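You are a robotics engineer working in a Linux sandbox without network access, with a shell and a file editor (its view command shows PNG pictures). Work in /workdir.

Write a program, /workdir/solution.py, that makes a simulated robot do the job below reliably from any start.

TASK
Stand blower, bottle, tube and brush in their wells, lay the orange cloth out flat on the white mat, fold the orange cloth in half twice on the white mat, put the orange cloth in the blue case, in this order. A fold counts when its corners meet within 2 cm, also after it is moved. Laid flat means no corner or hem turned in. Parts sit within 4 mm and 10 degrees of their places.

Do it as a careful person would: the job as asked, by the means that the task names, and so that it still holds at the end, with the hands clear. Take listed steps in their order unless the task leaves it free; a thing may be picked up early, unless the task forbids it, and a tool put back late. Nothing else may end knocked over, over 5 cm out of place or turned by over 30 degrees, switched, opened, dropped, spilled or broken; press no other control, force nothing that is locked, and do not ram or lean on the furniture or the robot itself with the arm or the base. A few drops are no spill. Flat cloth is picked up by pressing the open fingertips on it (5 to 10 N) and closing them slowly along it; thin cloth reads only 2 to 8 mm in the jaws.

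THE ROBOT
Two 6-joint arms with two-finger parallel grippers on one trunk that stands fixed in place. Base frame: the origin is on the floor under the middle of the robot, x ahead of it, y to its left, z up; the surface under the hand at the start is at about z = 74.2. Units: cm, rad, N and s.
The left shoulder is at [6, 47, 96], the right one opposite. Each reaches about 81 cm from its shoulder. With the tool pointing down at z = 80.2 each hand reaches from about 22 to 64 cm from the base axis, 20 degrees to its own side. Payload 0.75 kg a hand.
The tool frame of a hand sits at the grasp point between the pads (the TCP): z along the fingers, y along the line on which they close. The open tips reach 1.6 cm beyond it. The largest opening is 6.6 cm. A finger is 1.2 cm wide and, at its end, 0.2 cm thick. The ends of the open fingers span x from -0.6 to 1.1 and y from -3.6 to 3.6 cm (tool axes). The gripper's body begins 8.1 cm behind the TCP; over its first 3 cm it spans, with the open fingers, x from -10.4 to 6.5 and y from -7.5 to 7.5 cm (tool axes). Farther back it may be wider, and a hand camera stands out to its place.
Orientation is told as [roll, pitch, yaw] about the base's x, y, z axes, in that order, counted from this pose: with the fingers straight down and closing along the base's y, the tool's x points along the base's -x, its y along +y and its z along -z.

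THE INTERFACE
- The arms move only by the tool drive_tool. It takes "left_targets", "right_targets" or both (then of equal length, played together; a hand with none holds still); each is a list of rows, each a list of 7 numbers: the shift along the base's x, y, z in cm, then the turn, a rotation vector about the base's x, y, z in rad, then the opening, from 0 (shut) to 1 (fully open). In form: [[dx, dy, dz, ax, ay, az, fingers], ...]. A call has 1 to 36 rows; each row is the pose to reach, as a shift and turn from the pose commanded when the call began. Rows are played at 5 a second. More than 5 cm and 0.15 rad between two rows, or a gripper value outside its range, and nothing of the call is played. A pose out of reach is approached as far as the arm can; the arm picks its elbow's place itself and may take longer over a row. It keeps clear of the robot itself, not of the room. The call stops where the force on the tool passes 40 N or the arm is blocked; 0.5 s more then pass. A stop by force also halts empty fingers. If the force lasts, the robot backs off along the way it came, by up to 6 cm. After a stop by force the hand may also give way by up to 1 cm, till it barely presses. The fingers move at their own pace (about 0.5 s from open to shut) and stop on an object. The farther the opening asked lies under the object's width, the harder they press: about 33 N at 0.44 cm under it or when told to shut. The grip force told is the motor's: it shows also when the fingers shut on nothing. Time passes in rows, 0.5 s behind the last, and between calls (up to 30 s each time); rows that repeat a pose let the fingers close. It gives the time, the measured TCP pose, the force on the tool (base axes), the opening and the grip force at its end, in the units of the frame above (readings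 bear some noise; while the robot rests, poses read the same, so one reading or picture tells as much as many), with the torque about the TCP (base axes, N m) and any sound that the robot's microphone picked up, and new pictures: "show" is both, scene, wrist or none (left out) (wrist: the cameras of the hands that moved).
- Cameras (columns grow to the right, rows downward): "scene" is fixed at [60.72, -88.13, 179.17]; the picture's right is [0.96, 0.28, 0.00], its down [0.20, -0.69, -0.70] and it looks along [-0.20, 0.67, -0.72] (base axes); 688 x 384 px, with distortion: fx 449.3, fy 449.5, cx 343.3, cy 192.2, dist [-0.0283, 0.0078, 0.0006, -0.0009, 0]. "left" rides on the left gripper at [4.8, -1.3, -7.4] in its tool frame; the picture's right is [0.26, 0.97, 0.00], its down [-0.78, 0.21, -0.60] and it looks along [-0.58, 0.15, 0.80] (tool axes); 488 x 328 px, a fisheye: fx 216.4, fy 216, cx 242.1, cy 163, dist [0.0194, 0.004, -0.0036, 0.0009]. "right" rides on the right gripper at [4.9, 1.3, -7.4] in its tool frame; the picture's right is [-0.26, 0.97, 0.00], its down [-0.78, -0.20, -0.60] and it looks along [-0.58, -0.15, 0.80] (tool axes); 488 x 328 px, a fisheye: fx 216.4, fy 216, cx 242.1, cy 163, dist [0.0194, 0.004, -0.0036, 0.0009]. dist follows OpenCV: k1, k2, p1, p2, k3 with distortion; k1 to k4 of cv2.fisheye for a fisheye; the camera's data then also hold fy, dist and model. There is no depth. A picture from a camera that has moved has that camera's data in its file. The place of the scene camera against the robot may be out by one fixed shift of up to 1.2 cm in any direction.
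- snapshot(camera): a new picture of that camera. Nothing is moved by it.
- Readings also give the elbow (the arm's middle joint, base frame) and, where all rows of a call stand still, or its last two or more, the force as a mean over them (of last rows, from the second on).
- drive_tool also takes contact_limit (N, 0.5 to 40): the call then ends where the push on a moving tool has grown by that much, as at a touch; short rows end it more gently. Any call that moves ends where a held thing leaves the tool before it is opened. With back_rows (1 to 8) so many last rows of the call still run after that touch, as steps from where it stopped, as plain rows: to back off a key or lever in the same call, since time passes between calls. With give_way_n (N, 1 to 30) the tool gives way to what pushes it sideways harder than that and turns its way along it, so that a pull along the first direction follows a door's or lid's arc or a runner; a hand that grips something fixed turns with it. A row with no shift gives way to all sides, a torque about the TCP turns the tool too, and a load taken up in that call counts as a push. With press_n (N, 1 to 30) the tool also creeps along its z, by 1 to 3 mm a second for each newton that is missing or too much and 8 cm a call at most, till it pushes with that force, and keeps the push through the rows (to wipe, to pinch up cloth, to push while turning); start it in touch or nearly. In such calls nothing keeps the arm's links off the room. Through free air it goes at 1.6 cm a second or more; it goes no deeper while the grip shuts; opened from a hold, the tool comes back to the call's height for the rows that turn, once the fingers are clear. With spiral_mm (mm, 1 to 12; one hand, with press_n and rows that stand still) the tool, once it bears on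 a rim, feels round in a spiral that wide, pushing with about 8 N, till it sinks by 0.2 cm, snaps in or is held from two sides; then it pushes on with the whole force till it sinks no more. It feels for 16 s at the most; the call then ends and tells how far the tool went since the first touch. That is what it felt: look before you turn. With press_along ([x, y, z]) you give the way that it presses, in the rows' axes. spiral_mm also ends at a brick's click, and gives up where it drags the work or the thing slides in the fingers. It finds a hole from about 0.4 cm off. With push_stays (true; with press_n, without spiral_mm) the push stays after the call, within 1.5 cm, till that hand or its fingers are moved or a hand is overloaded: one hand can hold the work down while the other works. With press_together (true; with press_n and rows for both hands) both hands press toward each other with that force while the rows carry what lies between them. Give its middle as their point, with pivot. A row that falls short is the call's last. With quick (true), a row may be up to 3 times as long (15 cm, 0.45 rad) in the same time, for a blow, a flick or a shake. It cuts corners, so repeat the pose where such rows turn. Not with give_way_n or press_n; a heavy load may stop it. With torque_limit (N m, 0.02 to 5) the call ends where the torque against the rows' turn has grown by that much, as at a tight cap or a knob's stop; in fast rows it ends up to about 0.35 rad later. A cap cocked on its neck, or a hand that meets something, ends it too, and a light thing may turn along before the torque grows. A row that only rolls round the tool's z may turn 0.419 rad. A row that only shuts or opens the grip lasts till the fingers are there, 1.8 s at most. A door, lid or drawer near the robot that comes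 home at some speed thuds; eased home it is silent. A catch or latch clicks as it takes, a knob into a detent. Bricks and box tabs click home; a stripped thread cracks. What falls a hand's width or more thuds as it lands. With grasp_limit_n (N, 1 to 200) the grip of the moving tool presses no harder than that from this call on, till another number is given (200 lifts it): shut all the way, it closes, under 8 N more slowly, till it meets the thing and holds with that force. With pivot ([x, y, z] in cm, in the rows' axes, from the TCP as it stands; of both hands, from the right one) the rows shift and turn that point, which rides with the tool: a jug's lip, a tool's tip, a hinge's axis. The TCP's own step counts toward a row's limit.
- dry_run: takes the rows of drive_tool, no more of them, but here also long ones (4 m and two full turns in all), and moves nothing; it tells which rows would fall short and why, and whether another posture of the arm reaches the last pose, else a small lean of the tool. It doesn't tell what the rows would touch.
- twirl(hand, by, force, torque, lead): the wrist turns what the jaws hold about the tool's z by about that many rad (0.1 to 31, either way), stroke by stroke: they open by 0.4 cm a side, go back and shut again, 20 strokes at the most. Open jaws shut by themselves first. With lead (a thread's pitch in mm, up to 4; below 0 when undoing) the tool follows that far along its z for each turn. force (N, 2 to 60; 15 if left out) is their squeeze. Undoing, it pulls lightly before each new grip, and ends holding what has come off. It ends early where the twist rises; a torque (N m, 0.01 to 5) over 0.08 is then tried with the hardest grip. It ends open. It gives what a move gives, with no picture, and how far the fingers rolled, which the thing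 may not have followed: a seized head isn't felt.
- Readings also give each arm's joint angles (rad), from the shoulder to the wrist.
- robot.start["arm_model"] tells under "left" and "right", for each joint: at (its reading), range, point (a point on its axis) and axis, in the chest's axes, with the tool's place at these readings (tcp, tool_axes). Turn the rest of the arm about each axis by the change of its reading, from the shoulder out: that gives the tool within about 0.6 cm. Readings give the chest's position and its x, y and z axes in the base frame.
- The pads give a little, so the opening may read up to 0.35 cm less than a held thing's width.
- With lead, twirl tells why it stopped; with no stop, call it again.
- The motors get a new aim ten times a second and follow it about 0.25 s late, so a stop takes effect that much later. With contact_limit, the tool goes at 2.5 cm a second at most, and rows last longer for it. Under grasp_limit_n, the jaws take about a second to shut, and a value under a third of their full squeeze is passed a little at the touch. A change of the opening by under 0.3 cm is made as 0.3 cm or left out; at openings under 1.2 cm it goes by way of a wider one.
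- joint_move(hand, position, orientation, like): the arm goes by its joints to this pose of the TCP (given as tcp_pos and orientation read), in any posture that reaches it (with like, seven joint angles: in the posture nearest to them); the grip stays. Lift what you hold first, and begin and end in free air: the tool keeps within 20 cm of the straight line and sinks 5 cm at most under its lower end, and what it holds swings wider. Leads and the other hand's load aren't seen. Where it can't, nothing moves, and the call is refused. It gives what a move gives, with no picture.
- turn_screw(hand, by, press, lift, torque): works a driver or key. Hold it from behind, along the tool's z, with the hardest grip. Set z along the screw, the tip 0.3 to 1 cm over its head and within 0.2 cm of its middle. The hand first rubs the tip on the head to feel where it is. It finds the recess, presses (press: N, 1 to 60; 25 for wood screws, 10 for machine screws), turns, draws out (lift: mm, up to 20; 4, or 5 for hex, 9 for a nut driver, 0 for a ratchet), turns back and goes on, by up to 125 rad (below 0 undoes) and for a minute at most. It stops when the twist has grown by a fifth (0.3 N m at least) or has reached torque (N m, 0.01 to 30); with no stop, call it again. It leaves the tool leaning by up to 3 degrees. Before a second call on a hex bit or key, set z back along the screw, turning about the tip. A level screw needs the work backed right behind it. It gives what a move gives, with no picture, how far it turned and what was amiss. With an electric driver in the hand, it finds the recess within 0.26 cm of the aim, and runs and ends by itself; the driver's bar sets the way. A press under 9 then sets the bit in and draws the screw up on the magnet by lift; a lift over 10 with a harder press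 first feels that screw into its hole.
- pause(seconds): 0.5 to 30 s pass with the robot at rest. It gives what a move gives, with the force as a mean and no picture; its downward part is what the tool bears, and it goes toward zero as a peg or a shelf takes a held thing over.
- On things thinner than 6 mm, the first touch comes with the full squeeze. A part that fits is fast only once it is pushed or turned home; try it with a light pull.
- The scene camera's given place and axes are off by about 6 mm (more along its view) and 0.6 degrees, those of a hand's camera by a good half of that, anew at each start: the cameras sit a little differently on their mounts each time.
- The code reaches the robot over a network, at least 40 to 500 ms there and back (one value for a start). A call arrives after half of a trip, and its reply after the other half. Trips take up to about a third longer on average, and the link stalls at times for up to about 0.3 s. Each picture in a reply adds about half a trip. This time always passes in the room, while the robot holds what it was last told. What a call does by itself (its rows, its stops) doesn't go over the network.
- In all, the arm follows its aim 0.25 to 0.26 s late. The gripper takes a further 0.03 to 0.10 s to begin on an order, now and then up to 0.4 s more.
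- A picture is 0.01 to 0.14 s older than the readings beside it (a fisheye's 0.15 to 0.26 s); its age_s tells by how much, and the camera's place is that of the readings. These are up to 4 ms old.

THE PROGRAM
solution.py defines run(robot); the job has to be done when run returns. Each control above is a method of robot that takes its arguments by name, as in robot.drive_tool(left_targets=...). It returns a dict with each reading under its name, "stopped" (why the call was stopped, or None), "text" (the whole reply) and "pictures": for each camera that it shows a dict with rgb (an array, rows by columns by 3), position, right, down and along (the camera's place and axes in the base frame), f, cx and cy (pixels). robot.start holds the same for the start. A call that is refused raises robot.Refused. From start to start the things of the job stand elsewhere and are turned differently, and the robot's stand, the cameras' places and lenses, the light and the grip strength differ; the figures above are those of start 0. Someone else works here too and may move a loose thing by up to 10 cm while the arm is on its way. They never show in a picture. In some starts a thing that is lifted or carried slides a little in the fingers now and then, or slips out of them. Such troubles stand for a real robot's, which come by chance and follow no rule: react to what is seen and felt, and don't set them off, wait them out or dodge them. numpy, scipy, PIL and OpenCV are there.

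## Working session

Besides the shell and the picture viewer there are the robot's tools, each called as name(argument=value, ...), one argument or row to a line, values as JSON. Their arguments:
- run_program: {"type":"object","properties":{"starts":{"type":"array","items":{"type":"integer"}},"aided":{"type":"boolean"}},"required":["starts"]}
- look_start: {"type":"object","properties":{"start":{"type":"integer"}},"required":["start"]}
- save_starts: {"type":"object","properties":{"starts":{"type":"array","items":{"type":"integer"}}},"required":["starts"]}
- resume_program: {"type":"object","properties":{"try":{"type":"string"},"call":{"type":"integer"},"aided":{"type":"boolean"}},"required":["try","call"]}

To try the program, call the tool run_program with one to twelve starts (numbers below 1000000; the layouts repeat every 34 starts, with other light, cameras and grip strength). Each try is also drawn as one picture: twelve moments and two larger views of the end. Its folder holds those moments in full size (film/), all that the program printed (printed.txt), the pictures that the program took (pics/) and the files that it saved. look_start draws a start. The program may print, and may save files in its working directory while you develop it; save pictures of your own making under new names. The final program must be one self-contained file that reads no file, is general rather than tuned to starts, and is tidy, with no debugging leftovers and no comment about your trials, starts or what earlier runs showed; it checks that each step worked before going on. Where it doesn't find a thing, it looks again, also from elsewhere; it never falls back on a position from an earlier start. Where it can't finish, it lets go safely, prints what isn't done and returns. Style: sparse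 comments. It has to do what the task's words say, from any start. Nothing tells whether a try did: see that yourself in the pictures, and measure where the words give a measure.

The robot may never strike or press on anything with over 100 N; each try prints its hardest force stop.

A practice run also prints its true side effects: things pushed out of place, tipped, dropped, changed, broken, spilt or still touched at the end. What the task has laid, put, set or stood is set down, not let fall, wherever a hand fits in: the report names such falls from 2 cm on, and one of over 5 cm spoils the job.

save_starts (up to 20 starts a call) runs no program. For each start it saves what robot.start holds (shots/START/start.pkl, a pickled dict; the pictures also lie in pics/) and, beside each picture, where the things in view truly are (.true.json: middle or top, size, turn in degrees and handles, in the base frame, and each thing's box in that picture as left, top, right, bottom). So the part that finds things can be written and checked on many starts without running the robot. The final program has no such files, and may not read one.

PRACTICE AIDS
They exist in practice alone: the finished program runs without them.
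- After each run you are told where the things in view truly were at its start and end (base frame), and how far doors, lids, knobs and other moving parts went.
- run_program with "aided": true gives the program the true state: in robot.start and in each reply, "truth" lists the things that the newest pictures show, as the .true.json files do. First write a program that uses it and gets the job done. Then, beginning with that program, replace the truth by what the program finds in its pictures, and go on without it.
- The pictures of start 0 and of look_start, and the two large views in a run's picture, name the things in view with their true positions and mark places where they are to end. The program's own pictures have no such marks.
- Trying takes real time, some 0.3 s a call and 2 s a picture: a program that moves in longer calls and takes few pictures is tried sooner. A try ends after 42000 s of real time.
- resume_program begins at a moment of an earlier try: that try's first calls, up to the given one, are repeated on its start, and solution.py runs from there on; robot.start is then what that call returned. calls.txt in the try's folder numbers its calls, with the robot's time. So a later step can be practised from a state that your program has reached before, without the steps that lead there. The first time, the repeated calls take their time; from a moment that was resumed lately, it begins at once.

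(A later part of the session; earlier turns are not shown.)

```bash
cd /workdir && sed -i "s/        hung=P(next/        if not any('hung' in m for m in L[j:]): continue\n        hung=P(next/" w2.py; python3 w2.py 24 25 26 27 | sed -E 's/ +/ /g'
```

```text
255 123 flat R/L [29.1 28.6] hung dz [-0.7 0.7] ['0.25', '0.25'] half w n/f [13.6 14.6] n [0. 0.7 0.2] f [-0.2 0.4 0. ] dent [0.3 0.4] seco
267 128 flat R/L [28.9 29.5] hung dz [-0.1 0.2] ['0.24', '0.24'] half w n/f [14.7 14.2] n [0.2 0.7 0.7] f [0.1 0.6 0.4] dent [0.5 0.3] seco
267 128 flat R/L [29.7 28.7] hung dz [-1. 0.3] ['0.24', '0.24'] half w n/f [14.4 13.9] n [1.2 0.2 1. ] f [-0.5 0.5 0.6] dent [0.6 0.4] seco
267 132 flat R/L [29.1 29.1] hung dz [-1.5 0.2] ['0.25', '0.25'] half w n/f [14.4 14.1] n [-0.3 0.5 0.3] f [-0.4 0.6 0.8] dent [0.3 0.2] seco
267 133 flat R/L [29.4 29.1] hung dz [-1.2 -0.3] ['0.24', '0.24'] half w n/f [14.4 14.2] n [0.3 0.2 0. ] f [-0.4 0.3 0.1] dent [0.5 0.3] seco
267 133 flat R/L [29.2 28.8] hung dz [-1.1 0.7] ['0.24', '0.24'] half w n/f [14.5 14.1] n [0.5 0.1 0.8] f [1.9 1.7 0.7] dent [0.4 0.4] seco
267 134 flat R/L [28.7 29.3] hung dz [-1.2 0.6] ['0.24', '0.26'] half w n/f [14.2 14.1] n [0.3 0.4 0.5] f [0.2 0.4 0.1] dent [0.6 0.5] seco
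267 135 flat R/L [28.9 29.4] hung dz [-1.7 -0.1] ['0.25', '0.25'] half w n/f [14.3 14.4] n [1.3 0.2 1.4] f [0.2 0.3 0.2] dent [0.5 0.4] seco
267 136 flat R/L [29.3 29.4] hung dz [-1.7 -0.9] ['0.24', '0.24'] half w n/f [14.2 14.6] n [ 0.6 -0.2 0.2] f [0.2 0.1 0.7] dent [0.4 0.8] seco
267 137 flat R/L [29. 29.] hung dz [-1.1 0.6] ['0.24', '0.24'] half w n/f [14.2 14.6] n [0.9 0.5 0. ] f [1.8 1.6 0.3] dent [0.6 0.2] seco
267 138 flat R/L [29.5 29. ] hung dz [-1.5 -0.2] ['0.23', '0.26'] half w n/f [14.8 13.9] n [ 1.1 -0.2 0.4] f [-0.2 0.2 0.2] dent [0.8 0.4] seco
267 139 flat R/L [29.1 29.1] hung dz [-1.3 0. ] ['0.46', '0.23'] half w n/f [14.5 14. ] n [-0.7 0.3 0.1] f [-1.1 1. 0.2] dent [1. 1.6] spre
267 139 flat R/L [29. 29.5] hung dz [-1. -0.9] ['0.25', '0.25'] half w n/f [14.2 14.1] n [-0.3 0.5 0.2] f [-1. -0.5 0.7] dent [0.4 0.9] seco
267 147 flat R/L [28.9 28.5] hung dz [-0.9 -3.8] ['0.23', '0.25'] half w n/f [14.1 14.7] n [1.1 0.5 0.2] f [ 0.6 -3.6 0.9] dent [0.5 0.7] seco
267 147 flat R/L [28.7 29.3] hung dz [-1. 0.9] ['0.25', '0.25'] half w n/f [13.7 14.2] n [1.7 0.8 1.1] f [2.1 2.1 0.3] dent [1. 0.1] seco
267 154 flat R/L [28.2 29.5] hung dz [-0.6 0. ] ['0.25', '0.25'] half w n/f [14. 14.2] n [-0.3 0.9 0.3] f [-0.7 0.9 0.1] dent [0.3 0.9] seco
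271 123 flat R/L [29.1 28.6] hung dz [-0.7 -3.2] ['0.22', '0.25'] half w n/f [14. 15.4] n [0.9 0.4 0.9] f [ 1.4 -3.8 -0.1] dent [0.2 1.4] spre
```

```bash
cd /workdir && cat > t47.py <<'EOF'
from lib import *
import sys,re
from multiprocessing import Pool
def one(a):
    f,tag=a
    try: n=load(f); o=Outline(n['views'],n['centre'])
    except Exception as e: return None
    if not 385<o.area<480 or n['own'] is None or abs(o.long_bearing())>.3: return None
    own=n['own'][np.argsort(n['own'][:,0])]; h=Folded(o); q=o.quad(); way=unit(q[1]+q[2]-q[0]-q[3]); ac=np.cross(UP,way)
    if abs(own[1,0]-own[2,0])<20: return None
    x,y=(o.points-o.centre)@way,(o.points-o.centre)@ac
    w=[np.ptp(y[np.abs(x-s)<.5]) for s in (-12.5,-10,-7,-3.5,0,3.5,7,10,12.5)]
    return f[5:8]+' '+f[14:17]+' '+f[-6:-4]+' '+tag[:5], abs(own[0,1]-own[1,1]),abs(own[2,1]-own[3,1]),np.array(w),o.area
if __name__=='__main__':
    A=[]
    for d in sorted(sum([glob.glob(f'runs/{a}*') for a in sys.argv[1:]],[])):
        L=open(d+'/log.txt').read().split('\n'); last=''
        for i,l in enumerate(L):
            if l.startswith('STEP'): last=l.split()[1]
            m=re.match(r'SEEN (\d+) [\d.]+ area (\d+)',l)
            if m and last in('slide','crease') and 385<int(m[2])<480: A.append((d+'/note%02d.pkl'%int(m[1]),last))
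    np.set_printoptions(suppress=True,precision=1,linewidth=200,floatmode='fixed')
    for r in Pool(2).map(one,A):
        if r: print(r[0],'%.1f %.1f'%r[1:3],r[3],round(r[4]))
EOF
python3 t47.py 255 267 271
```

```text
255 123 02 slide 0.6 0.4 [13.8 13.7 13.7 14.0 14.4 14.4 14.4 14.1 14.0] 417
267 128 10 creas 0.7 0.7 [14.4 14.5 14.6 14.6 14.6 14.6 14.4 14.3 14.0] 430
267 128 11 slide 0.7 0.6 [14.4 14.6 14.6 14.6 14.6 14.6 14.4 14.2 14.0] 428
267 128 26 creas 0.3 0.7 [14.3 14.3 14.2 14.2 14.3 14.2 14.2 14.0 14.1] 422
267 128 27 slide 0.2 0.5 [14.3 14.4 14.2 14.2 14.2 14.3 14.1 13.9 13.9] 420
267 132 08 creas 0.6 0.6 [14.3 14.2 14.1 14.1 14.0 14.1 14.3 14.1 14.0] 422
267 132 09 slide 0.5 0.6 [14.4 14.2 14.2 14.1 14.3 14.3 14.3 14.1 14.0] 421
267 133 11 creas 0.2 0.3 [14.5 14.3 14.3 14.0 14.4 14.3 14.4 14.1 14.3] 420
267 133 12 slide 0.2 0.3 [14.4 14.4 14.4 14.4 14.6 14.3 14.3 14.1 14.1] 424
267 133 26 creas 0.1 1.8 [14.3 14.2 14.3 14.4 14.3 14.4 14.3 14.3 14.1] 422
267 133 27 slide 0.1 1.7 [14.3 14.3 14.6 14.5 14.3 14.3 14.2 14.0 14.0] 423
267 134 19 creas 0.4 0.4 [14.4 14.4 14.4 14.4 14.5 14.4 14.5 14.4 14.3] 424
267 134 20 slide 0.4 0.4 [14.2 14.1 14.2 14.3 14.3 14.2 14.2 14.0 13.9] 419
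267 135 09 creas 0.1 0.2 [14.4 14.3 14.4 14.4 14.4 14.6 14.6 14.4 14.3] 429
267 135 10 slide 0.2 0.2 [14.3 14.3 14.3 14.3 14.5 14.6 14.4 14.3 14.3] 424
267 136 09 creas 0.2 0.1 [14.0 14.3 14.2 14.4 14.6 14.6 14.5 14.2 14.3] 423
267 136 10 slide 0.3 0.1 [14.1 14.2 14.4 14.6 14.7 14.7 14.6 14.3 14.4] 429
267 137 11 creas 0.7 1.6 [14.3 14.2 14.4 14.6 14.6 14.6 14.5 14.5 14.2] 424
267 137 12 slide 0.6 1.6 [14.1 14.1 14.3 14.5 14.5 14.5 14.3 14.6 14.9] 425
267 138 14 creas 0.3 0.2 [14.6 14.8 14.4 14.4 14.3 14.3 14.3 14.3 14.0] 423
267 138 15 slide 0.2 0.2 [14.4 14.7 14.6 14.5 14.4 14.3 14.3 14.1 13.9] 423
267 139 13 creas 0.3 1.0 [14.4 14.4 14.3 14.2 14.4 14.3 14.2 13.8 13.9] 421
267 139 30 creas 0.5 0.4 [14.1 14.1 14.3 14.3 14.2 14.3 14.3 14.0 13.7] 421
267 139 31 slide 0.5 0.5 [14.0 14.2 14.3 14.2 14.0 14.3 14.2 14.0 13.8] 420
267 147 18 creas 0.6 3.7 [14.0 14.0 14.3 14.6 14.7 14.7 14.6 14.4 14.6] 421
267 147 19 slide 0.5 3.6 [14.0 14.1 14.2 14.3 14.6 14.6 14.5 14.5 14.9] 423
267 147 40 creas 0.9 2.2 [13.9 13.7 14.0 14.0 14.0 14.1 14.1 14.3 14.2] 418
267 147 41 slide 0.8 2.1 [13.7 13.7 13.9 13.9 14.0 14.1 14.0 14.1 14.7] 416
267 154 35 creas 0.9 0.9 [14.0 14.0 14.0 14.0 14.0 14.1 14.2 13.9 13.7] 415
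267 154 36 slide 0.9 0.9 [14.0 14.0 14.1 14.0 14.1 14.2 14.2 13.9 14.6] 417
271 123 10 creas 0.4 4.1 [14.1 14.5 14.6 14.7 14.6 14.5 15.3 15.7 15.6] 433
271 123 11 slide 0.4 3.8 [14.2 14.3 14.3 14.6 14.4 14.4 15.2 15.5 15.5] 432
```

```bash
cd /workdir && cat > w3.py <<'EOF'
import sys,glob,re,numpy as np
np.set_printoptions(suppress=True,precision=1,floatmode='fixed')
P=lambda s:np.array([[float(x) for x in m.split()] for m in re.findall(r'(?:\d:|[RL] )\(([^)]*)\)',s)])
for d in sorted(sum([glob.glob(f'runs/{a}*') for a in sys.argv[1:]],[])):
    L=[l for l in open(d+'/log.txt').read().split('\n') if not l.startswith(('RISE','NEAR'))]
    for j,l in enumerate(L):
        if l.startswith('  hung') and L[j+1].startswith('  laid'):
            k=max(i for i in range(j) if L[i].startswith('STEP') or i==0); f=P(L[k-1])
            if len(f)<4: continue
            o=np.lexsort((-f[:4,0],f[:4,1]>0)); h=P(l); a=P(L[j+1]); p=P(L[j-1])
            print(d[5:8],d[-3:],'flat',f[o[[0,2]],0]-f[o[[1,3]],0],'pinched',p[o[[0,2]],0]-p[o[[1,3]],0],'hung',np.linalg.norm((h[o]-h[[4,4,5,5]])[:,1:],axis=1),'laid',(a[o]-a[[4,4,5,5]])[:,1])
EOF
python3 w3.py 23 24 25 26 27
```

```text
255 123 flat [29.0 28.2] pinched [25.7 25.7] hung [13.1 12.3 12.8 13.4] laid [11.8 12.5 11.9 12.9]
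267 128 flat [28.3 29.4] pinched [25.6 25.9] hung [12.4 12.5 13.0 13.2] laid [11.9 13.0 11.2 12.3]
267 128 flat [28.9 28.7] pinched [25.4 25.5] hung [12.7 11.9 13.1 13.2] laid [12.4 12.7 11.1 12.0]
267 132 flat [29.4 28.8] pinched [26.0 25.7] hung [13.1 12.8 12.9 13.3] laid [11.6 12.3 11.4 12.5]
267 133 flat [29.5 29.4] pinched [25.9 26.2] hung [13.2 12.2 13.1 12.8] laid [11.9 12.2 11.5 13.1]
267 133 flat [29.3 28.3] pinched [25.7 25.2] hung [13.1 12.1 12.6 13.1] laid [12.9 13.0  9.7 11.7]
267 134 flat [28.6 28.8] pinched [25.5 25.2] hung [13.5 12.3 12.8 13.3] laid [12.8 13.2 11.0 12.5]
267 135 flat [28.3 29.7] pinched [25.6 26.3] hung [13.5 12.4 13.2 13.1] laid [11.8 11.9 11.4 11.8]
267 136 flat [29.3 28.5] pinched [26.0 22.8] hung [13.5 11.9 12.7 11.8] laid [12.1 11.8 10.9 11.0]
267 137 flat [29.3 28.2] pinched [26.0 25.2] hung [13.0 12.1 12.9 13.5] laid [12.3 13.1  9.9 11.6]
267 138 flat [28.5 29.0] pinched [25.8 25.8] hung [13.0 11.5 13.1 12.9] laid [12.6 12.3 11.5 11.7]
267 139 flat [29.0 28.8] pinched [25.4 25.7] hung [13.1 12.5 12.9 12.9] laid [11.5 12.1 11.3 12.0]
267 139 flat [29.4 28.0] pinched [26.0 24.8] hung [13.0 12.1 13.3 12.3] laid [11.6 12.1 11.2 11.5]
267 147 flat [29.0 27.6] pinched [25.7 23.7] hung [13.1 12.4 12.9 10.0] laid [11.5 12.0 13.1 10.2]
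267 147 flat [28.7 28.4] pinched [25.6 25.1] hung [12.9 12.2 12.4 13.4] laid [11.5 12.7  9.8 12.1]
267 154 flat [28.9 29.8] pinched [25.9 26.1] hung [13.0 12.6 13.2 13.4] laid [11.1 12.5 11.3 12.3]
271 123 flat [29.2 28.5] pinched [25.9 24.2] hung [13.1 12.6 14.7 11.7] laid [11.8 12.5 14.1 10.7]
```

```bash
cd /workdir && cat > p1.py <<'EOF'
from ed import *
cut('f_cloth','    def handiest(self','    def was_held','''    def flex(self, arm, corner, hems, moves):
        """One finger holds a hem down while the other goes out to its corner, back, and out again, for this many moves."""
        grips = [Grip(corner + 3.8 * way + 0.9 * inward, bearing(sense * way), 0.01, way) for way, inward in (hems, hems[::-1])
                 for sense in sorted((1, -1), key=lambda sense: abs(self.twist(arm, corner, bearing(sense * way))))]
        grip = next((grip for grip in grips if self.can_take(arm, grip) and self.turns_freely(arm, grip, [])
                     and self.can_take(arm, Grip(grip.point - 1.8 * grip.drift, grip.closing, 3.6))), None)
        if grip is None:
            log("  cannot flex", self.mat.local(corner))  #D
            return
        self.hover({arm: grip})
        self.touch_down({arm: grip}, 4, 0.4)
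        for before, width in ((0, 3.6), (3.6, 0), (0, 3.6))[:moves]:
            shift = at_height(grip.point - width / 2 * grip.drift - arm.tip, 0.0)
            self.bear_down({arm: [(share * shift, (before + share * (width - before)) / FULL_OPEN) for share in np.r_[np.linspace(0, 1, 7)[1:], 1, 1]]},
                           grasp_limit_n=200)
            tell(self, "flex"); near(self, "flex", arm); log("  flex off", (arm.tip - grip.point + width / 2 * grip.drift)[:2], grip.drift[:2], slope(arm))  #D
        self.lift_off([arm])
        tell(self, "flexed"); near(self, "flexed", arm)  #D

    def uncurl(self, outline):
        """A corner that stands springs up again when it is only stroked flat, so it is also bent the other way."""
        corners = outline.corners()
        self.strokes[5] += 1
        self.strokes[:4] = np.minimum(self.strokes[:4], 1)
        for index in np.flatnonzero(self.curled):
            log("  uncurl", index)  #D
            self.flex(self.left if index > 1 else self.right, corners[index], unit(corners[[3 - index, index ^ 1]] - corners[index]), 3)

''')
cut('f_cloth','    def has_curls','    def flex','''    def has_curls(self, outline):
        """Whether a corner of the flat cloth stands up or is turned in."""
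        corners, rises = outline.corners(), np.zeros(4)
        for right, left in ((1, 2), (0, 3)):
            rises[[right, left]] = self.rises_from({self.left: (corners[2:].mean(0), corners[right]),
                                                    self.right: (corners[:2].mean(0), corners[left])})
        self.move({arm: [arm.raised(arm.pose, 8)] for arm in self.arms}, step=3)
        self.curled = (rises > 0.55) | (outline.depth(corners) < -0.75)
        log("  blunt", -outline.depth(corners))  #D
        return self.curled.any()

''')
sub('f_cloth','''# how high a corner of the flat cloth may seem to stand, and how far it may fall short
CURL, BLUNT = 0.55, 0.75
''','')
sub('f_cloth','        self.rises = np.zeros(4)\n','        self.curled = np.zeros(4, bool)\n')
sub('f_cloth','return self.mat.point(*np.clip((43.5, 3) - self.mat.centre[:2], (-2.5, -2), (2.5, 0)))','return self.mat.point(*np.clip((42.5, 6) - self.mat.centre[:2], (-2.5, -2), (2, 0)))')
sub('f_cloth','(28.4, 28.9, 28.4, 29.5) - outline.sides() + max(815 - outline.area, 0) / 40 - (0.6, 0.8, 0.6, 1.0) * self.strokes[:4]','(28.6, 28.7, 28.7, 29.3) - outline.sides() + max(815 - outline.area, 0) / 40 - (0.4, 0.9, 0.4, 1.2) * self.strokes[:4]')
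sub('f_cloth','for side in (0, 2, 1, 3) if need','for side in (1, 3, 0, 2) if need')
sub('g_fold','0.51 * near_left + 0.49 * far_left, 0.51 * near_right + 0.49 * far_right','(near_left + far_left) / 2, (near_right + far_right) / 2')
cut('g_fold','    def iron_stack','    def unfold','''    def iron_stack(self, outline):
        quarter, self.creased = Folded(outline), True
        self.flex(self.left, quarter.far_left - 0.5 * (quarter.across + quarter.way), (-quarter.across, -quarter.way), 1)

''')
sub('g_fold','''        self.pinch(grips)
        first, end =''','''        self.pinch(grips)
        if not all([self.holds_middle(arm, across) for arm in grips]):
            self.unpinch(grips)
            self.strokes[:4] = 0
            raise Lost("the pinch has missed the middle line")
        first, end =''')
sub('g_fold','''    def first_fold(self, outline):''','''    def holds_middle(self, arm, across):
        """Whether as much cloth lies before this hand's pinch as behind it."""
        view, runs = self.look(arm), np.arange(7, 17, 0.1)
        lines = at_height(arm.tip, MAT_Z + 0.1) + np.multiply.outer([runs, -runs], np.cross(across, UP))
        ahead, behind = (runs * is_orange(sample(view.colours(), view.project(lines)))).max(1)
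        log("  middle", ahead, behind); dump(dict(view=view, tip=arm.tip, across=across), "middle%03d" % self.ncalls[0])  #D
        return abs(ahead - behind) < V.get("middle", 1.5)

    def first_fold(self, outline):''')
sub('dev.py','c.rises=np.zeros(4); ','')
EOF
python3 p1.py && grep -n "def sample" -A10 src/a_core.py; grep -n "def colours" -A22 src/a_core.py; ./build.sh rest.py; echo '[{"state":"246_start123","rounds":14}]' > queue.json
```

```text
81:def sample(image, uv):
82-    uv = np.asarray(uv, np.float32)
83-    flat = uv.reshape(-1, 1, 2) if uv.ndim != 3 else uv
84-    out = cv2.remap(image, flat, None, cv2.INTER_LINEAR, borderValue=(np.nan,) * 4)
85-    return out.reshape(uv.shape[:-1] + image.shape[2:])
86-
87-
88-def peak(profile, score=None):
89-    """Sub-sample place and height of each row's maximum."""
90-    score = np.nan_to_num(profile if score is None else score)
91-    rows = np.arange(len(profile))
175:    def colours(self, blur=0.7):
176-        rgb = cv2.GaussianBlur(self.rgb.astype(np.float32), (0, 0), blur) / self.white.astype(np.float32)
177-        if self.hidden is not None:
178-            rgb[self.hidden] = np.nan
179-        return rgb
180-
181-    def across(self, points, tangents, reach):
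182-        """Pixel strips that cross an outline from its left to its right."""
183-        uv = self.project(points)
184-        t = unit(self.project(points + 0.02 * unit(tangents)) - uv)
185-        normal = np.c_[-t[:, 1], t[:, 0]]
186-        steps = np.arange(-reach, reach + 0.1, 0.5)
187-        return uv, normal, steps, uv[:, None] + normal[:, None] * steps[None, :, None]
188-
189-    def edges(self, points, outward, colours, reach):
190-        """Looks near these points for where their colours end; gives which were found, the pixels and normals."""
191-        uv, normal, steps, strips = self.across(points, np.cross(outward, points - self.p), reach + 4)
192-        rgb = sample(self.colours(0.5), strips)
193-        change = norm(rgb[:, 10:-6] - rgb[:, 6:-10])
194-        ends = (change > 7) & (change >= ndimage.maximum_filter1d(change, 3))
195-        if colours is not None:
196-            inner, outer = rgb[:, 4:-12] + 4, rgb[:, 12:-4] + 4
197-            brighter = np.log(inner.mean(-1) / outer.mean(-1)) * np.where(colours == BLACK, -1, 1)[:, None]
```

resume_program(
  try="246_start123",
  call=433,
  aided=true,
)

```text
start 123: the program ran to its end; ended at 1203 s after 266 calls; force stops 0; side effects: none; picture: runs/272_start123/film.png
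truly, at the start (base frame, cm): black air blower middle [61.5, 33.7, 79.4], turned 133.0 degrees; white spray bottle middle [49.8, 50.3, 79.1], turned 11.0 degrees; yellow swab tube middle [67.4, 51.4, 78.2], turned -104.0 degrees; red keyboard brush middle [46.3, 30.7, 78.6], turned -72.0 degrees; orange cloth middle [31.7, 43.4, 76.2], its own corners [[27.8, 40.1, 74.1], [35.9, 35.2, 74.1], [26.0, 38.7, 76.8], [36.1, 55.6, 74.1]], 20% lying open; white mat top [43.5, 6.0, 74.2], turned -90.0 degrees; blue case top [37.0, -27.5, 74.4], turned -90.0 degrees; blue case middle [40.2, -27.5, 75.5], turned -90.0 degrees
truly, at the end (base frame, cm): black air blower middle [51.7, -19.4, 79.8], turned 48.0 degrees; white spray bottle middle [51.5, -25.8, 79.5], turned -66.0 degrees; yellow swab tube middle [51.5, -31.2, 78.6], turned -160.0 degrees; red keyboard brush middle [51.5, -36.2, 79.0], turned -92.0 degrees; orange cloth middle [41.9, 4.2, 74.5], its own corners [[30.1, 20.1, 74.3], [57.0, 17.5, 74.3], [55.0, -11.5, 75.0], [27.9, -8.7, 74.9]], 92% lying open; white mat top [43.5, 6.0, 74.2], turned -90.0 degrees; blue case top [37.0, -27.5, 74.4], turned -90.0 degrees; blue case middle [40.2, -27.5, 75.5], turned -90.0 degrees
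FAILED Trouble('the cloth does not come right')
```

```bash
cd /workdir; G='STEP|RISE|uncurl|flex|blunt|middle|shape|FOLDED|HALF|LOST|STOP|NEAR|hung' ./show.sh 272 | sed -E 's/ max .*//'; grep -B1 "  middle" runs/272*/log.txt | grep pinched | cut -c1-150
```

```text
== runs/272_start123
   shape 0 [28.87 28.74 28.83 29.33] [0.23 1.02 0.48 0.2 ] 0.81 CALL [3]
STEP square_up
   shape 0 [29.21 28.49 29.44 29.77] [0.41 1.   0.57 0.12] 0.71 CALL [14]
STEP smooth
   shape 0 [28.66 29.03 29.28 29.38] [0.37 1.32 0.47 0.21] 0.86 CALL [26]
RISE [ 13.89 -14.38] 1.47 true [0.01 0.48 1.7 ]
RISE [14.44 13.85] 1.12 true [-0.54 -0.25  1.6 ]
RISE [-15.26 -15.16] 0.0 true [0.06 0.16 0.1 ]
RISE [-14.96  13.96] 0.0 true [0.06 0.24 0.1 ]
  blunt [0.37 0.59 0.58 0.19]
STEP uncurl
  uncurl 1
  flex     0:(-15.8 -15.0 0.1) 1:(-13.6 14.1 0.1) 2:(15.5 11.2 1.2) 3:(13.2 -16.9 1.3)
  flex off [-0.09  0.93] [0.02 1.  ] 0.71
  flex     0:(-15.6 -15.1 0.1) 1:(-11.0 13.9 0.1) 2:(17.6 7.4 1.3) 3:(13.5 -16.1 1.6)
  flex off [ 0.2  -1.07] [0.02 1.  ] 0.63
  flex     0:(-15.6 -15.1 0.1) 1:(-11.0 13.9 0.1) 2:(17.6 7.4 1.2) 3:(13.3 -17.1 1.3)
  flex off [0.08 0.76] [0.02 1.  ] 0.47
  flexed   0:(-15.6 -15.1 0.1) 1:(-11.0 13.9 0.1) 2:(17.6 7.4 1.3) 3:(12.7 -18.2 1.2)
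  uncurl 2
LOST Lost('the cloth is not where it was') 
   shape 0 [28.62 26.99 29.89 29.52] [0.56 0.64 0.65 0.45] 0.5 CALL [55]
STEP square_up
   shape 0 [29.23 29.13 28.74 28.92] [ 0.3   1.17  0.39 -0.12] 0.83 CALL [64]
STEP smooth
   shape 0 [29.24 28.42 29.49 29.57] [0.12 0.79 0.45 0.38] 0.62 CALL [76]
RISE [ 14.78 -14.07] 1.47 true [-0.48 -0.03  1.7 ]
RISE [14.55 13.99] 0.83 true [-0.55 -0.29  1.3 ]
RISE [-14.73 -15.12] 0.0 true [ 0.03 -0.08  0.1 ]
RISE [-14.99  14.38] 0.0 true [-0.11 -0.08  0.1 ]
  blunt [0.24 0.45 0.65 0.22]
STEP uncurl
  uncurl 1
  flex     0:(-14.8 -15.2 0.1) 1:(-14.5 13.9 0.1) 2:(14.7 12.5 1.2) 3:(14.0 -15.5 1.8)
  flex off [-0.28  1.1 ] [-0.01  1.  ] 0.23
  flex     0:(-15.0 -15.5 0.1) 1:(-12.9 13.8 0.1) 2:(16.1 10.5 1.3) 3:(14.6 -14.1 1.6)
  flex off [ 0.19 -0.84] [-0.01  1.  ] 0.42
  flex     0:(-14.9 -15.5 0.1) 1:(-12.9 13.8 0.1) 2:(16.1 10.5 1.2) 3:(14.2 -16.1 1.7)
  flex off [-0.03  0.65] [-0.01  1.  ] 0.17
  flexed   0:(-14.9 -15.5 0.1) 1:(-12.9 13.8 0.1) 2:(16.1 10.5 1.2) 3:(13.7 -16.8 1.7)
  uncurl 2
  flex     0:(-14.1 -15.2 0.1) 1:(-13.3 13.9 0.1) 2:(15.7 13.5 1.0) 3:(15.1 -14.6 1.7)
  flex off [-0.29 -0.54] [ 0.01 -1.  ] -0.66
  flex     0:(-14.1 -15.2 0.1) 1:(-13.0 14.2 0.1) 2:(16.4 12.2 1.1) 3:(15.1 -14.6 1.7)
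  flex off [0.33 1.01] [ 0.01 -1.  ] -0.37
  flex     0:(-13.9 -15.0 0.1) 1:(-13.0 14.2 0.1) 2:(15.8 14.0 0.8) 3:(15.3 -14.2 1.7)
  flex off [-0.2  -0.75] [ 0.01 -1.  ] -0.64
  flexed   0:(-13.8 -15.0 0.1) 1:(-13.1 14.2 0.1) 2:(15.4 14.1 1.3) 3:(15.5 -13.9 1.7)
   shape 0 [29.63 29.09 28.84 28.96] [0.3  1.29 0.44 0.09] 0.92 CALL [114]
STEP spread_once
   shape 0 [29.29 28.56 28.97 28.9 ] [0.81 1.   1.01 0.23] 0.49 CALL [135]
STEP smooth
   shape 0 [28.95 29.28 28.99 28.74] [0.69 1.21 0.75 0.14] 0.92 CALL [147]
STEP smooth
   shape 0 [29.37 28.46 29.39 29.97] [0.38 1.09 0.31 0.4 ] 0.74 CALL [159]
RISE [ 12.3  -13.93] 1.45 true [-0.3   0.23  1.7 ]
RISE [11.81 14.1 ] 0.95 true [-0.41 -0.2   1.3 ]
RISE [-17.   -15.94] 0.0 true [ 0.   -0.06  0.1 ]
RISE [-17.64  13.6 ] 0.0 true [-0.06  0.    0.1 ]
  blunt [0.2  0.59 0.46 0.22]
STEP uncurl
  uncurl 1
  flex     0:(-17.5 -16.0 0.1) 1:(-16.3 13.4 0.1) 2:(13.0 11.6 1.1) 3:(11.5 -16.4 1.3)
  flex off [-0.11  0.81] [-0.02  1.  ] 0.51
  flex     0:(-17.1 -16.0 0.1) 1:(-13.4 13.3 0.1) 2:(15.4 7.7 1.3) 3:(12.0 -15.5 1.6)
  flex off [ 0.38 -0.95] [-0.02  1.  ] 0.95
  flex     0:(-17.1 -16.0 0.1) 1:(-13.4 13.3 0.1) 2:(15.4 7.7 1.2) 3:(11.6 -16.6 1.4)
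  flex off [-0.08  0.64] [-0.02  1.  ] 0.37
  flexed   0:(-17.1 -16.0 0.1) 1:(-13.4 13.3 0.1) 2:(15.4 7.7 1.2) 3:(11.2 -17.7 1.0)
  uncurl 2
LOST Lost('the cloth is not where it was') 
   shape 0 [28.61 26.53 29.89 29.59] [0.66 0.38 0.73 0.68] 0.46 CALL [188]
STEP square_up
   shape 0 [29.48 29.25 28.82 28.88] [0.17 1.12 0.5  0.09] 0.84 CALL [197]
RISE [ 14.41 -14.84] 1.47 true [-0.31 -0.06  1.7 ]
RISE [14.42 13.48] 0.87 true [-0.52 -0.38  1.3 ]
RISE [-15.34 -14.76] 0.0 true [ 0.14 -0.04  0.1 ]
RISE [-14.92  14.21] 0.07 true [0.02 0.09 0.1 ]
  blunt [0.43 0.31 0.72 0.23]
STEP uncurl
  uncurl 1
  flex     0:(-15.5 -14.8 0.1) 1:(-13.9 14.0 0.1) 2:(15.1 11.5 1.2) 3:(13.6 -16.5 1.7)
  flex off [-0.22  1.13] [0. 1.] 0.11
  flex     0:(-15.1 -15.5 0.1) 1:(-12.4 13.8 0.1) 2:(16.5 9.4 1.2) 3:(14.3 -15.2 1.8)
  flex off [ 0.19 -0.93] [0. 1.] 0.22
  flex     0:(-15.1 -15.5 0.1) 1:(-12.4 13.8 0.1) 2:(16.5 9.4 1.2) 3:(14.2 -16.8 1.7)
  flex off [0.02 0.84] [0. 1.] 0.31
  flexed   0:(-15.1 -15.5 0.1) 1:(-12.4 13.8 0.1) 2:(16.5 9.4 1.2) 3:(13.5 -17.9 1.7)
  uncurl 2
  flex     0:(-14.5 -15.3 0.1) 1:(-12.7 13.9 0.1) 2:(15.9 12.2 1.1) 3:(14.8 -15.9 1.7)
  flex off [-0.47 -0.61] [-0. -1.] -0.48
  flex     0:(-13.8 -14.9 0.1) 1:(-11.9 14.7 0.1) 2:(16.0 11.7 1.5) 3:(15.5 -14.5 1.7)
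  flex off [0.34 0.89] [-0. -1.] -0.31
  flex     0:(-13.8 -14.9 0.1) 1:(-11.9 14.7 0.1) 2:(15.7 12.8 1.5) 3:(15.5 -14.6 1.6)
  flex off [-0.21 -0.64] [-0. -1.] -0.21
  flexed   0:(-13.8 -14.9 0.1) 1:(-11.9 14.7 0.1) 2:(16.1 12.9 1.3) 3:(15.5 -14.6 1.6)
   shape 0 [29.56 28.68 28.52 29.55] [0.47 1.5  0.28 0.32] 1.27 CALL [235]
STEP smooth
   shape 0 [29.67 28.71 29.46 28.69] [0.37 1.27 0.02 0.66] 1.13 CALL [248]
STEP spread_once
```

View /workdir/v/a.png

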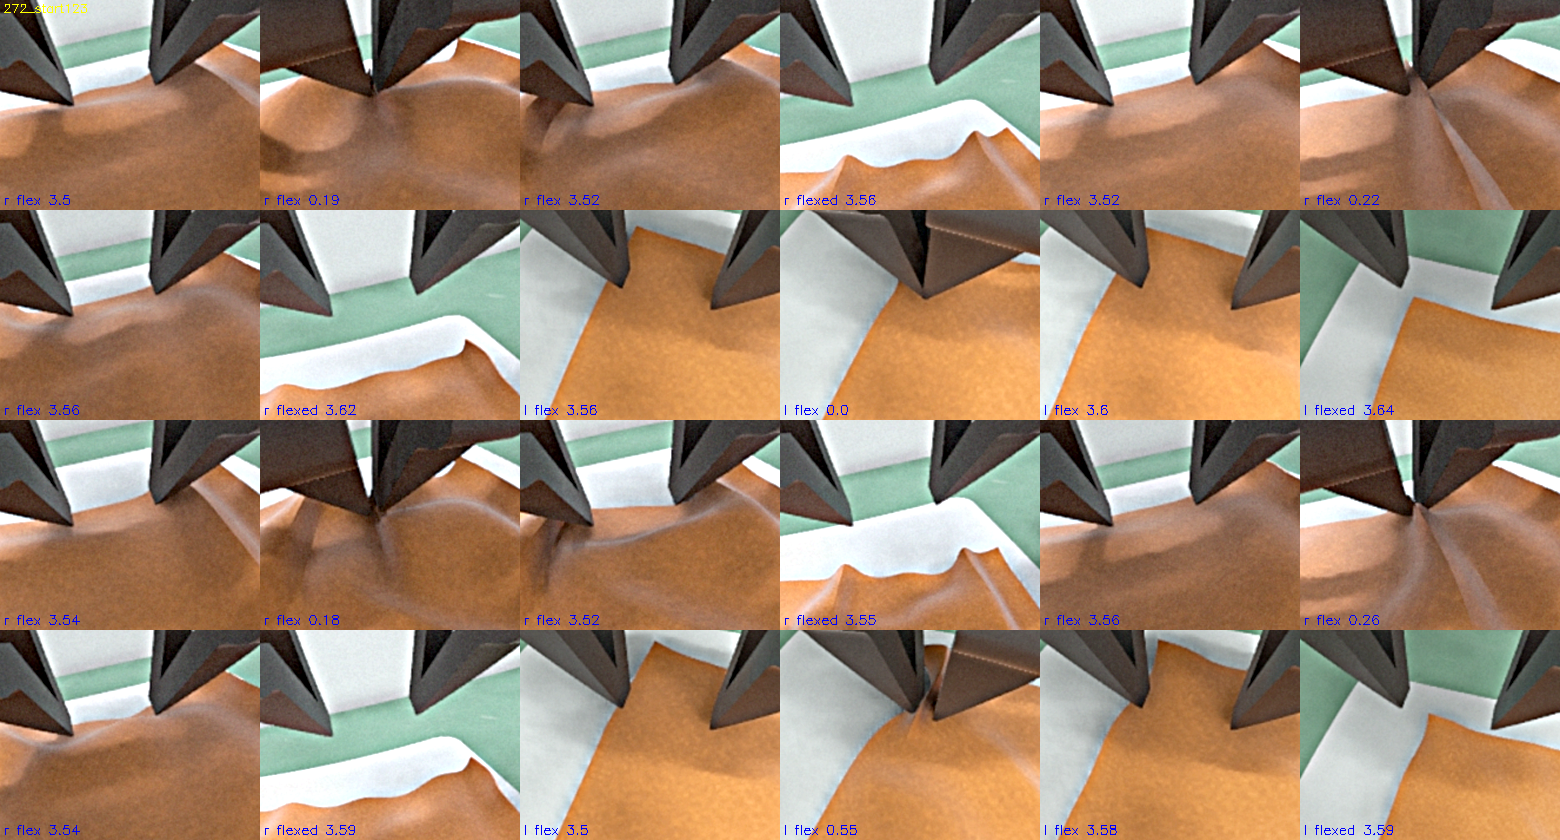

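```bash
cd /workdir && cat > p1.py <<'EOF'
from ed import *
cut('f_cloth','    def flex(self','    def was_held','''    def handiest(self, arm, grips):
        """Of these grips, the one within reach that twists the wrist least."""
        grips = [grip for grip in grips if self.can_take(arm, grip) and self.turns_freely(arm, grip, [])]
        return min(grips, key=lambda grip: abs(self.twist(arm, grip.point, grip.closing)), default=None)

    def iron(self, arm, outline, corner):
        """One finger holds the cloth down while the other strokes this corner's tip out."""
        outward, length = unit(corner - outline.centre), np.clip(0.2 - 2 * outline.depth(corner)[0], 2.2, 5)
        grip = self.handiest(arm, [Grip(corner - (length + 0.3) * outward, bearing(sense * outward), 0.01, slope=0.05 * sense) for sense in (1, -1)])
        if grip:
            self.hover({arm: grip})
            self.touch_down({arm: grip}, 5, 0.4)
            self.bear_down({arm: [(share * length / 2 * outward, share * length / FULL_OPEN) for share in np.r_[np.linspace(0.2, 1, 5), 1, 1]]},
                           5, grasp_limit_n=200)
            self.lift_off([arm])
        tell(self, "ironed" if grip else "no iron"); near(self, "ironed", arm)  #D

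    def crimp(self, arm, corner, way, inward):
        """A pinch along the hem bends a corner down that would spring up again if it were only pressed flat."""
        a, b, w, d = V["crimp"].pop(0) if V.get("crimp") else (2, 0.8, 3.6, 1.8)
        grip = self.handiest(arm, [Grip(corner + a * way + b * inward, bearing(sense * way), w, d * way) for sense in (1, -1)])
        if grip:
            self.hover({arm: grip})
            self.pinch({arm: grip}, thickness=-1)
            near(self, "crimped", arm)  #D
            self.unpinch({arm: grip})
        tell(self, "crimped" if grip else "no crimp"); near(self, "after", arm)  #D

    def uncurl(self, outline):
        corners = outline.corners()
        self.strokes[5] += 1
        self.strokes[:4] = np.minimum(self.strokes[:4], 1)
        for index, (arm, corner) in enumerate(zip((self.right, self.right, self.left, self.left), corners)):
            if self.rises[index] > 2 * CURL or outline.depth(corner)[0] < -BLUNT:
                self.iron(arm, outline, corner)
            if self.rises[index] > CURL:
                self.crimp(arm, corner, *unit(corners[[3 - index, index ^ 1]] - corner))

''')
cut('f_cloth','    def has_curls','    def handiest','''    def has_curls(self, outline):
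        """Whether a corner of the flat cloth stands up or is turned in."""
        corners = outline.corners()
        for right, left in ((1, 2), (0, 3)):
            self.rises[[right, left]] = self.rises_from({self.left: (corners[2:].mean(0), corners[right]),
                                                         self.right: (corners[:2].mean(0), corners[left])})
        self.move({arm: [arm.raised(arm.pose, 8)] for arm in self.arms}, step=3)
        log("  blunt", -outline.depth(corners))  #D
        return self.rises.max() > CURL or outline.depth(corners).min() < -BLUNT

''')
sub('f_cloth','''RAISING = (8, 0), (20, 0.3), (28, 0.65), (33, 1)
''','''RAISING = (8, 0), (20, 0.3), (28, 0.65), (33, 1)
# how high a corner of the flat cloth may seem to stand, and how far it may fall short
CURL, BLUNT = 0.55, 0.75
''')
sub('f_cloth','        self.curled = np.zeros(4, bool)\n','        self.rises = np.zeros(4)\n')
cut('g_fold','    def iron_stack','    def unfold','''    def iron_stack(self, outline):
        self.creased = True
        self.iron(self.left, outline, outline.corners()[2])

''')
sub('dev.py','c.refolds=0','c.refolds=0; c.rises=np.zeros(4)')
EOF
python3 p1.py; cat > rise.py <<'EOF'
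def run(robot):
    V.update(popq()); log('SEEN 0 VARIANT',V); e=Exp(robot,'/workdir/runs/%s/packed'%V['state'])
    def body(c):
        c.cloth_at=c.mat.centre; t0=c.touch_down
        def td(g,*a,**k):
            t0(g,*a,**k); tell(c,'T down'); [near(c,'down',x) for x in g]
        c.touch_down=td
        for kind,i,*a in V['do']:
            o=c.see_cloth(); q=o.corners(); tell(c,'T start'); log('T',kind,i,a,o.sides()); arm=c.right if i<2 else c.left; c.wary=False
            if kind=='iron': c.iron(arm,o,q[i])
            else: V['crimp']=[a]; c.crimp(arm,q[i],*unit(q[[3-i,i^1]]-q[i]))
    record(e.c,robot,body)
EOF
./build.sh rise.py; echo '[{"state":"246_start123","do":[["iron",1],["crimp",1,2,0.6,3.6,1.8],["iron",2],["crimp",2,2,0.6,3.6,1.8]]},{"state":"246_start123","do":[["crimp",1,3.7,0.8,3.6,1.8],["crimp",2,3.7,0.8,3.6,1.8],["iron",1],["iron",2]]}]' > queue.json
```

```text
(no output)
```

resume_program(
  try="272_start123",
  call=459,
  aided=true,
)

```text
start 123: the program ran to its end; ended at 887 s after 61 calls; force stops 0; side effects: none; picture: runs/273_start123/film.png
truly, at the start (base frame, cm): black air blower middle [61.5, 33.7, 79.4], turned 133.0 degrees; white spray bottle middle [49.8, 50.3, 79.1], turned 11.0 degrees; yellow swab tube middle [67.4, 51.4, 78.2], turned -104.0 degrees; red keyboard brush middle [46.3, 30.7, 78.6], turned -72.0 degrees; orange cloth middle [31.7, 43.4, 76.2], its own corners [[27.8, 40.1, 74.1], [35.9, 35.2, 74.1], [26.0, 38.7, 76.8], [36.1, 55.6, 74.1]], 20% lying open; white mat top [43.5, 6.0, 74.2], turned -90.0 degrees; blue case top [37.0, -27.5, 74.4], turned -90.0 degrees; blue case middle [40.2, -27.5, 75.5], turned -90.0 degrees
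truly, at the end (base frame, cm): black air blower middle [51.7, -19.4, 79.8], turned 48.0 degrees; white spray bottle middle [51.5, -25.8, 79.5], turned -66.0 degrees; yellow swab tube middle [51.5, -31.2, 78.6], turned -160.0 degrees; red keyboard brush middle [51.5, -36.2, 79.0], turned -92.0 degrees; orange cloth middle [43.8, 5.4, 74.4], its own corners [[28.8, -8.9, 74.3], [30.0, 20.7, 74.3], [58.7, 19.0, 74.3], [58.2, -8.0, 75.5]], 96% lying open; white mat top [43.5, 6.0, 74.2], turned -90.0 degrees; blue case top [37.0, -27.5, 74.4], turned -90.0 degrees; blue case middle [40.2, -27.5, 75.5], turned -90.0 degrees; silver upright middle [33.5, -75.0, 77.0], turned -90.0 degrees
```

resume_program(
  try="272_start123",
  call=459,
  aided=true,
)

```text
start 123: the program ran to its end; ended at 885 s after 59 calls; force stops 0; side effects: none; picture: runs/274_start123/film.png
truly, at the start (base frame, cm): black air blower middle [61.5, 33.7, 79.4], turned 133.0 degrees; white spray bottle middle [49.8, 50.3, 79.1], turned 11.0 degrees; yellow swab tube middle [67.4, 51.4, 78.2], turned -104.0 degrees; red keyboard brush middle [46.3, 30.7, 78.6], turned -72.0 degrees; orange cloth middle [31.7, 43.4, 76.2], its own corners [[27.8, 40.1, 74.1], [35.9, 35.2, 74.1], [26.0, 38.7, 76.8], [36.1, 55.6, 74.1]], 20% lying open; white mat top [43.5, 6.0, 74.2], turned -90.0 degrees; blue case top [37.0, -27.5, 74.4], turned -90.0 degrees; blue case middle [40.2, -27.5, 75.5], turned -90.0 degrees
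truly, at the end (base frame, cm): black air blower middle [51.7, -19.4, 79.8], turned 48.0 degrees; white spray bottle middle [51.5, -25.8, 79.5], turned -66.0 degrees; yellow swab tube middle [51.5, -31.2, 78.6], turned -160.0 degrees; red keyboard brush middle [51.5, -36.2, 79.0], turned -92.0 degrees; orange cloth middle [44.3, 4.8, 74.5], its own corners [[29.0, -8.9, 74.3], [31.4, 20.7, 74.3], [59.6, 17.9, 74.8], [56.7, -8.5, 75.8]], 93% lying open; white mat top [43.5, 6.0, 74.2], turned -90.0 degrees; blue case top [37.0, -27.5, 74.4], turned -90.0 degrees; blue case middle [40.2, -27.5, 75.5], turned -90.0 degrees; silver upright middle [33.5, -75.0, 77.0], turned -90.0 degrees
```

```bash
cd /workdir; G='T |iron|crimp|FAIL' ./show.sh 273 274 | sed -E 's/ max [0-9.]*//'
```

```text
== runs/273_start123
SEEN 0 VARIANT {'state': '246_start123', 'do': [['iron', 1], ['crimp', 1, 2, 0.6, 3.6, 1.8], ['iron', 2], ['crimp', 2, 2, 0.6, 3.6, 1.8]]}
  T start  0:(-15.2 -15.0 0.1) 1:(-14.9 14.2 0.1) 2:(13.9 13.6 1.6) 3:(13.9 -13.9 1.7) [6.6, 6.6] R (1.5 -19.4 29.4) L (1.7 19.2 29.3)
T iron 1 [] [28.47 29.2  29.38 29.32]
  T down   0:(-15.2 -15.0 0.1) 1:(-14.9 14.2 0.1) 2:(13.9 13.6 1.6) 3:(14.0 -13.7 1.8) [6.6, 0.0] R (12.5 -12.7 0.4) L (-12.5 32.1 26.4)
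  ironed   0:(-15.2 -15.0 0.1) 1:(-14.9 14.2 0.1) 2:(13.9 13.6 1.6) 3:(13.9 -14.6 1.3) [6.6, 2.18] R (12.7 -13.5 5.3) L (-12.5 32.1 26.4)
  T start  0:(-15.2 -15.0 0.1) 1:(-14.9 14.2 0.1) 2:(13.9 13.6 1.6) 3:(13.9 -14.6 1.3) [6.6, 6.6] R (1.2 -19.9 29.6) L (1.1 18.7 28.7)
T crimp 1 [2, 0.6, 3.6, 1.8] [28.53 29.3  29.38 29.3 ]
  T down   0:(-15.2 -15.0 0.1) 1:(-14.9 14.2 0.1) 2:(13.9 13.6 1.6) 3:(14.1 -14.9 0.7) [6.6, 3.64] R (13.6 -12.5 0.5) L (-12.4 32.0 26.8)
  crimped  0:(-14.5 -15.5 0.1) 1:(-14.9 14.1 0.1) 2:(14.0 13.6 1.5) 3:(14.1 -14.6 1.2) [6.6, 3.6] R (13.5 -12.7 5.9) L (-12.4 32.0 26.8)
  T start  0:(-14.5 -15.5 0.1) 1:(-14.9 14.1 0.1) 2:(14.0 13.6 1.5) 3:(14.1 -14.6 1.2) [6.6, 6.4] R (1.0 -19.8 29.4) L (1.0 18.7 28.7)
T iron 2 [] [28.57 28.48 29.67 29.71]
  T down   0:(-14.5 -15.5 0.1) 1:(-14.9 14.1 0.1) 2:(14.2 14.1 0.7) 3:(14.2 -14.5 1.3) [0.0, 6.4] R (-12.5 -44.2 26.6) L (12.8 12.2 0.2)
  ironed   0:(-14.5 -15.5 0.1) 1:(-14.9 14.1 0.1) 2:(14.2 13.9 1.3) 3:(14.2 -14.5 1.3) [2.21, 6.4] R (-12.5 -44.2 26.6) L (13.3 13.2 5.2)
  T start  0:(-14.5 -15.5 0.1) 1:(-14.9 14.1 0.1) 2:(14.2 13.9 1.3) 3:(14.2 -14.5 1.3) [6.6, 6.4] R (1.0 -19.8 28.8) L (1.4 18.4 29.7)
T crimp 2 [2, 0.6, 3.6, 1.8] [28.68 28.6  29.54 29.68]
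  T down   0:(-14.5 -15.5 0.1) 1:(-14.9 14.1 0.1) 2:(14.7 14.0 0.0) 3:(14.2 -14.5 1.3) [3.61, 6.4] R (-12.6 -44.2 26.5) L (14.3 11.8 0.2)
  crimped  0:(-14.7 -14.9 0.1) 1:(-13.5 14.7 0.1) 2:(15.2 13.0 0.1) 3:(14.7 -14.0 1.3) [3.55, 6.4] R (-12.6 -44.2 26.5) L (13.3 11.9 6.1)
== runs/274_start123
SEEN 0 VARIANT {'state': '246_start123', 'do': [['crimp', 1, 3.7, 0.8, 3.6, 1.8], ['crimp', 2, 3.7, 0.8, 3.6, 1.8], ['iron', 1], ['iron', 2]]}
  T start  0:(-15.2 -15.0 0.1) 1:(-14.9 14.2 0.1) 2:(13.9 13.6 1.6) 3:(13.9 -13.9 1.7) [6.6, 6.6] R (1.5 -19.4 29.4) L (1.7 19.2 29.3)
T crimp 1 [3.7, 0.8, 3.6, 1.8] [28.47 29.24 29.36 29.28]
  T down   0:(-15.2 -15.0 0.1) 1:(-14.9 14.2 0.1) 2:(14.3 13.3 1.3) 3:(13.5 -14.3 1.6) [6.6, 3.59] R (13.2 -11.0 0.7) L (-12.5 32.2 26.4)
  crimped  0:(-14.2 -15.4 0.1) 1:(-14.0 14.0 0.1) 2:(15.1 12.4 1.3) 3:(13.0 -14.1 1.7) [6.6, 3.62] R (12.8 -11.1 5.8) L (-12.5 32.2 26.4)
  T start  0:(-14.2 -15.4 0.1) 1:(-14.0 14.0 0.1) 2:(15.1 12.4 1.3) 3:(13.0 -14.1 1.7) [6.6, 6.42] R (1.1 -19.8 29.4) L (1.0 18.6 28.7)
T crimp 2 [3.7, 0.8, 3.6, 1.8] [28.58 26.71 29.92 29.69]
  T down   0:(-14.2 -15.4 0.1) 1:(-14.0 14.0 0.1) 2:(15.5 12.3 0.8) 3:(13.0 -14.1 1.7) [3.61, 6.42] R (-12.6 -44.2 26.7) L (14.7 8.8 0.3)
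  crimped  0:(-14.5 -14.9 0.1) 1:(-12.1 14.7 0.1) 2:(15.7 12.0 1.1) 3:(13.2 -14.2 1.7) [3.6, 6.42] R (-12.6 -44.2 26.7) L (14.3 9.1 5.4)
  T start  0:(-14.5 -14.9 0.1) 1:(-12.1 14.7 0.1) 2:(15.7 12.0 1.1) 3:(13.2 -14.2 1.7) [6.6, 6.42] R (1.5 -19.9 28.7) L (1.7 18.4 29.8)
T iron 1 [] [28.84 26.01 28.73 30.12]
  T down   0:(-14.5 -14.9 0.1) 1:(-12.1 14.7 0.1) 2:(15.7 12.0 1.1) 3:(13.5 -14.0 1.7) [6.6, 0.0] R (12.3 -12.0 0.5) L (-12.5 32.1 26.3)
  ironed   0:(-14.5 -14.9 0.1) 1:(-12.1 14.7 0.1) 2:(15.7 12.0 1.1) 3:(13.2 -14.5 1.6) [6.6, 2.16] R (12.7 -13.0 5.0) L (-12.5 32.1 26.3)
  T start  0:(-14.5 -14.9 0.1) 1:(-12.1 14.7 0.1) 2:(15.7 12.0 1.1) 3:(13.2 -14.5 1.6) [6.6, 6.59] R (1.8 -20.1 29.5) L (1.8 18.4 28.8)
T iron 2 [] [28.81 26.27 28.9  29.84]
  T down   0:(-14.5 -14.9 0.1) 1:(-12.1 14.7 0.1) 2:(16.0 12.0 0.6) 3:(13.2 -14.5 1.6) [0.0, 6.59] R (-12.6 -44.1 26.7) L (14.1 10.2 0.2)
  ironed   0:(-14.5 -14.9 0.1) 1:(-12.1 14.7 0.1) 2:(16.1 11.9 0.6) 3:(13.2 -14.5 1.6) [2.18, 6.59] R (-12.6 -44.1 26.7) L (14.5 11.0 5.2)
```

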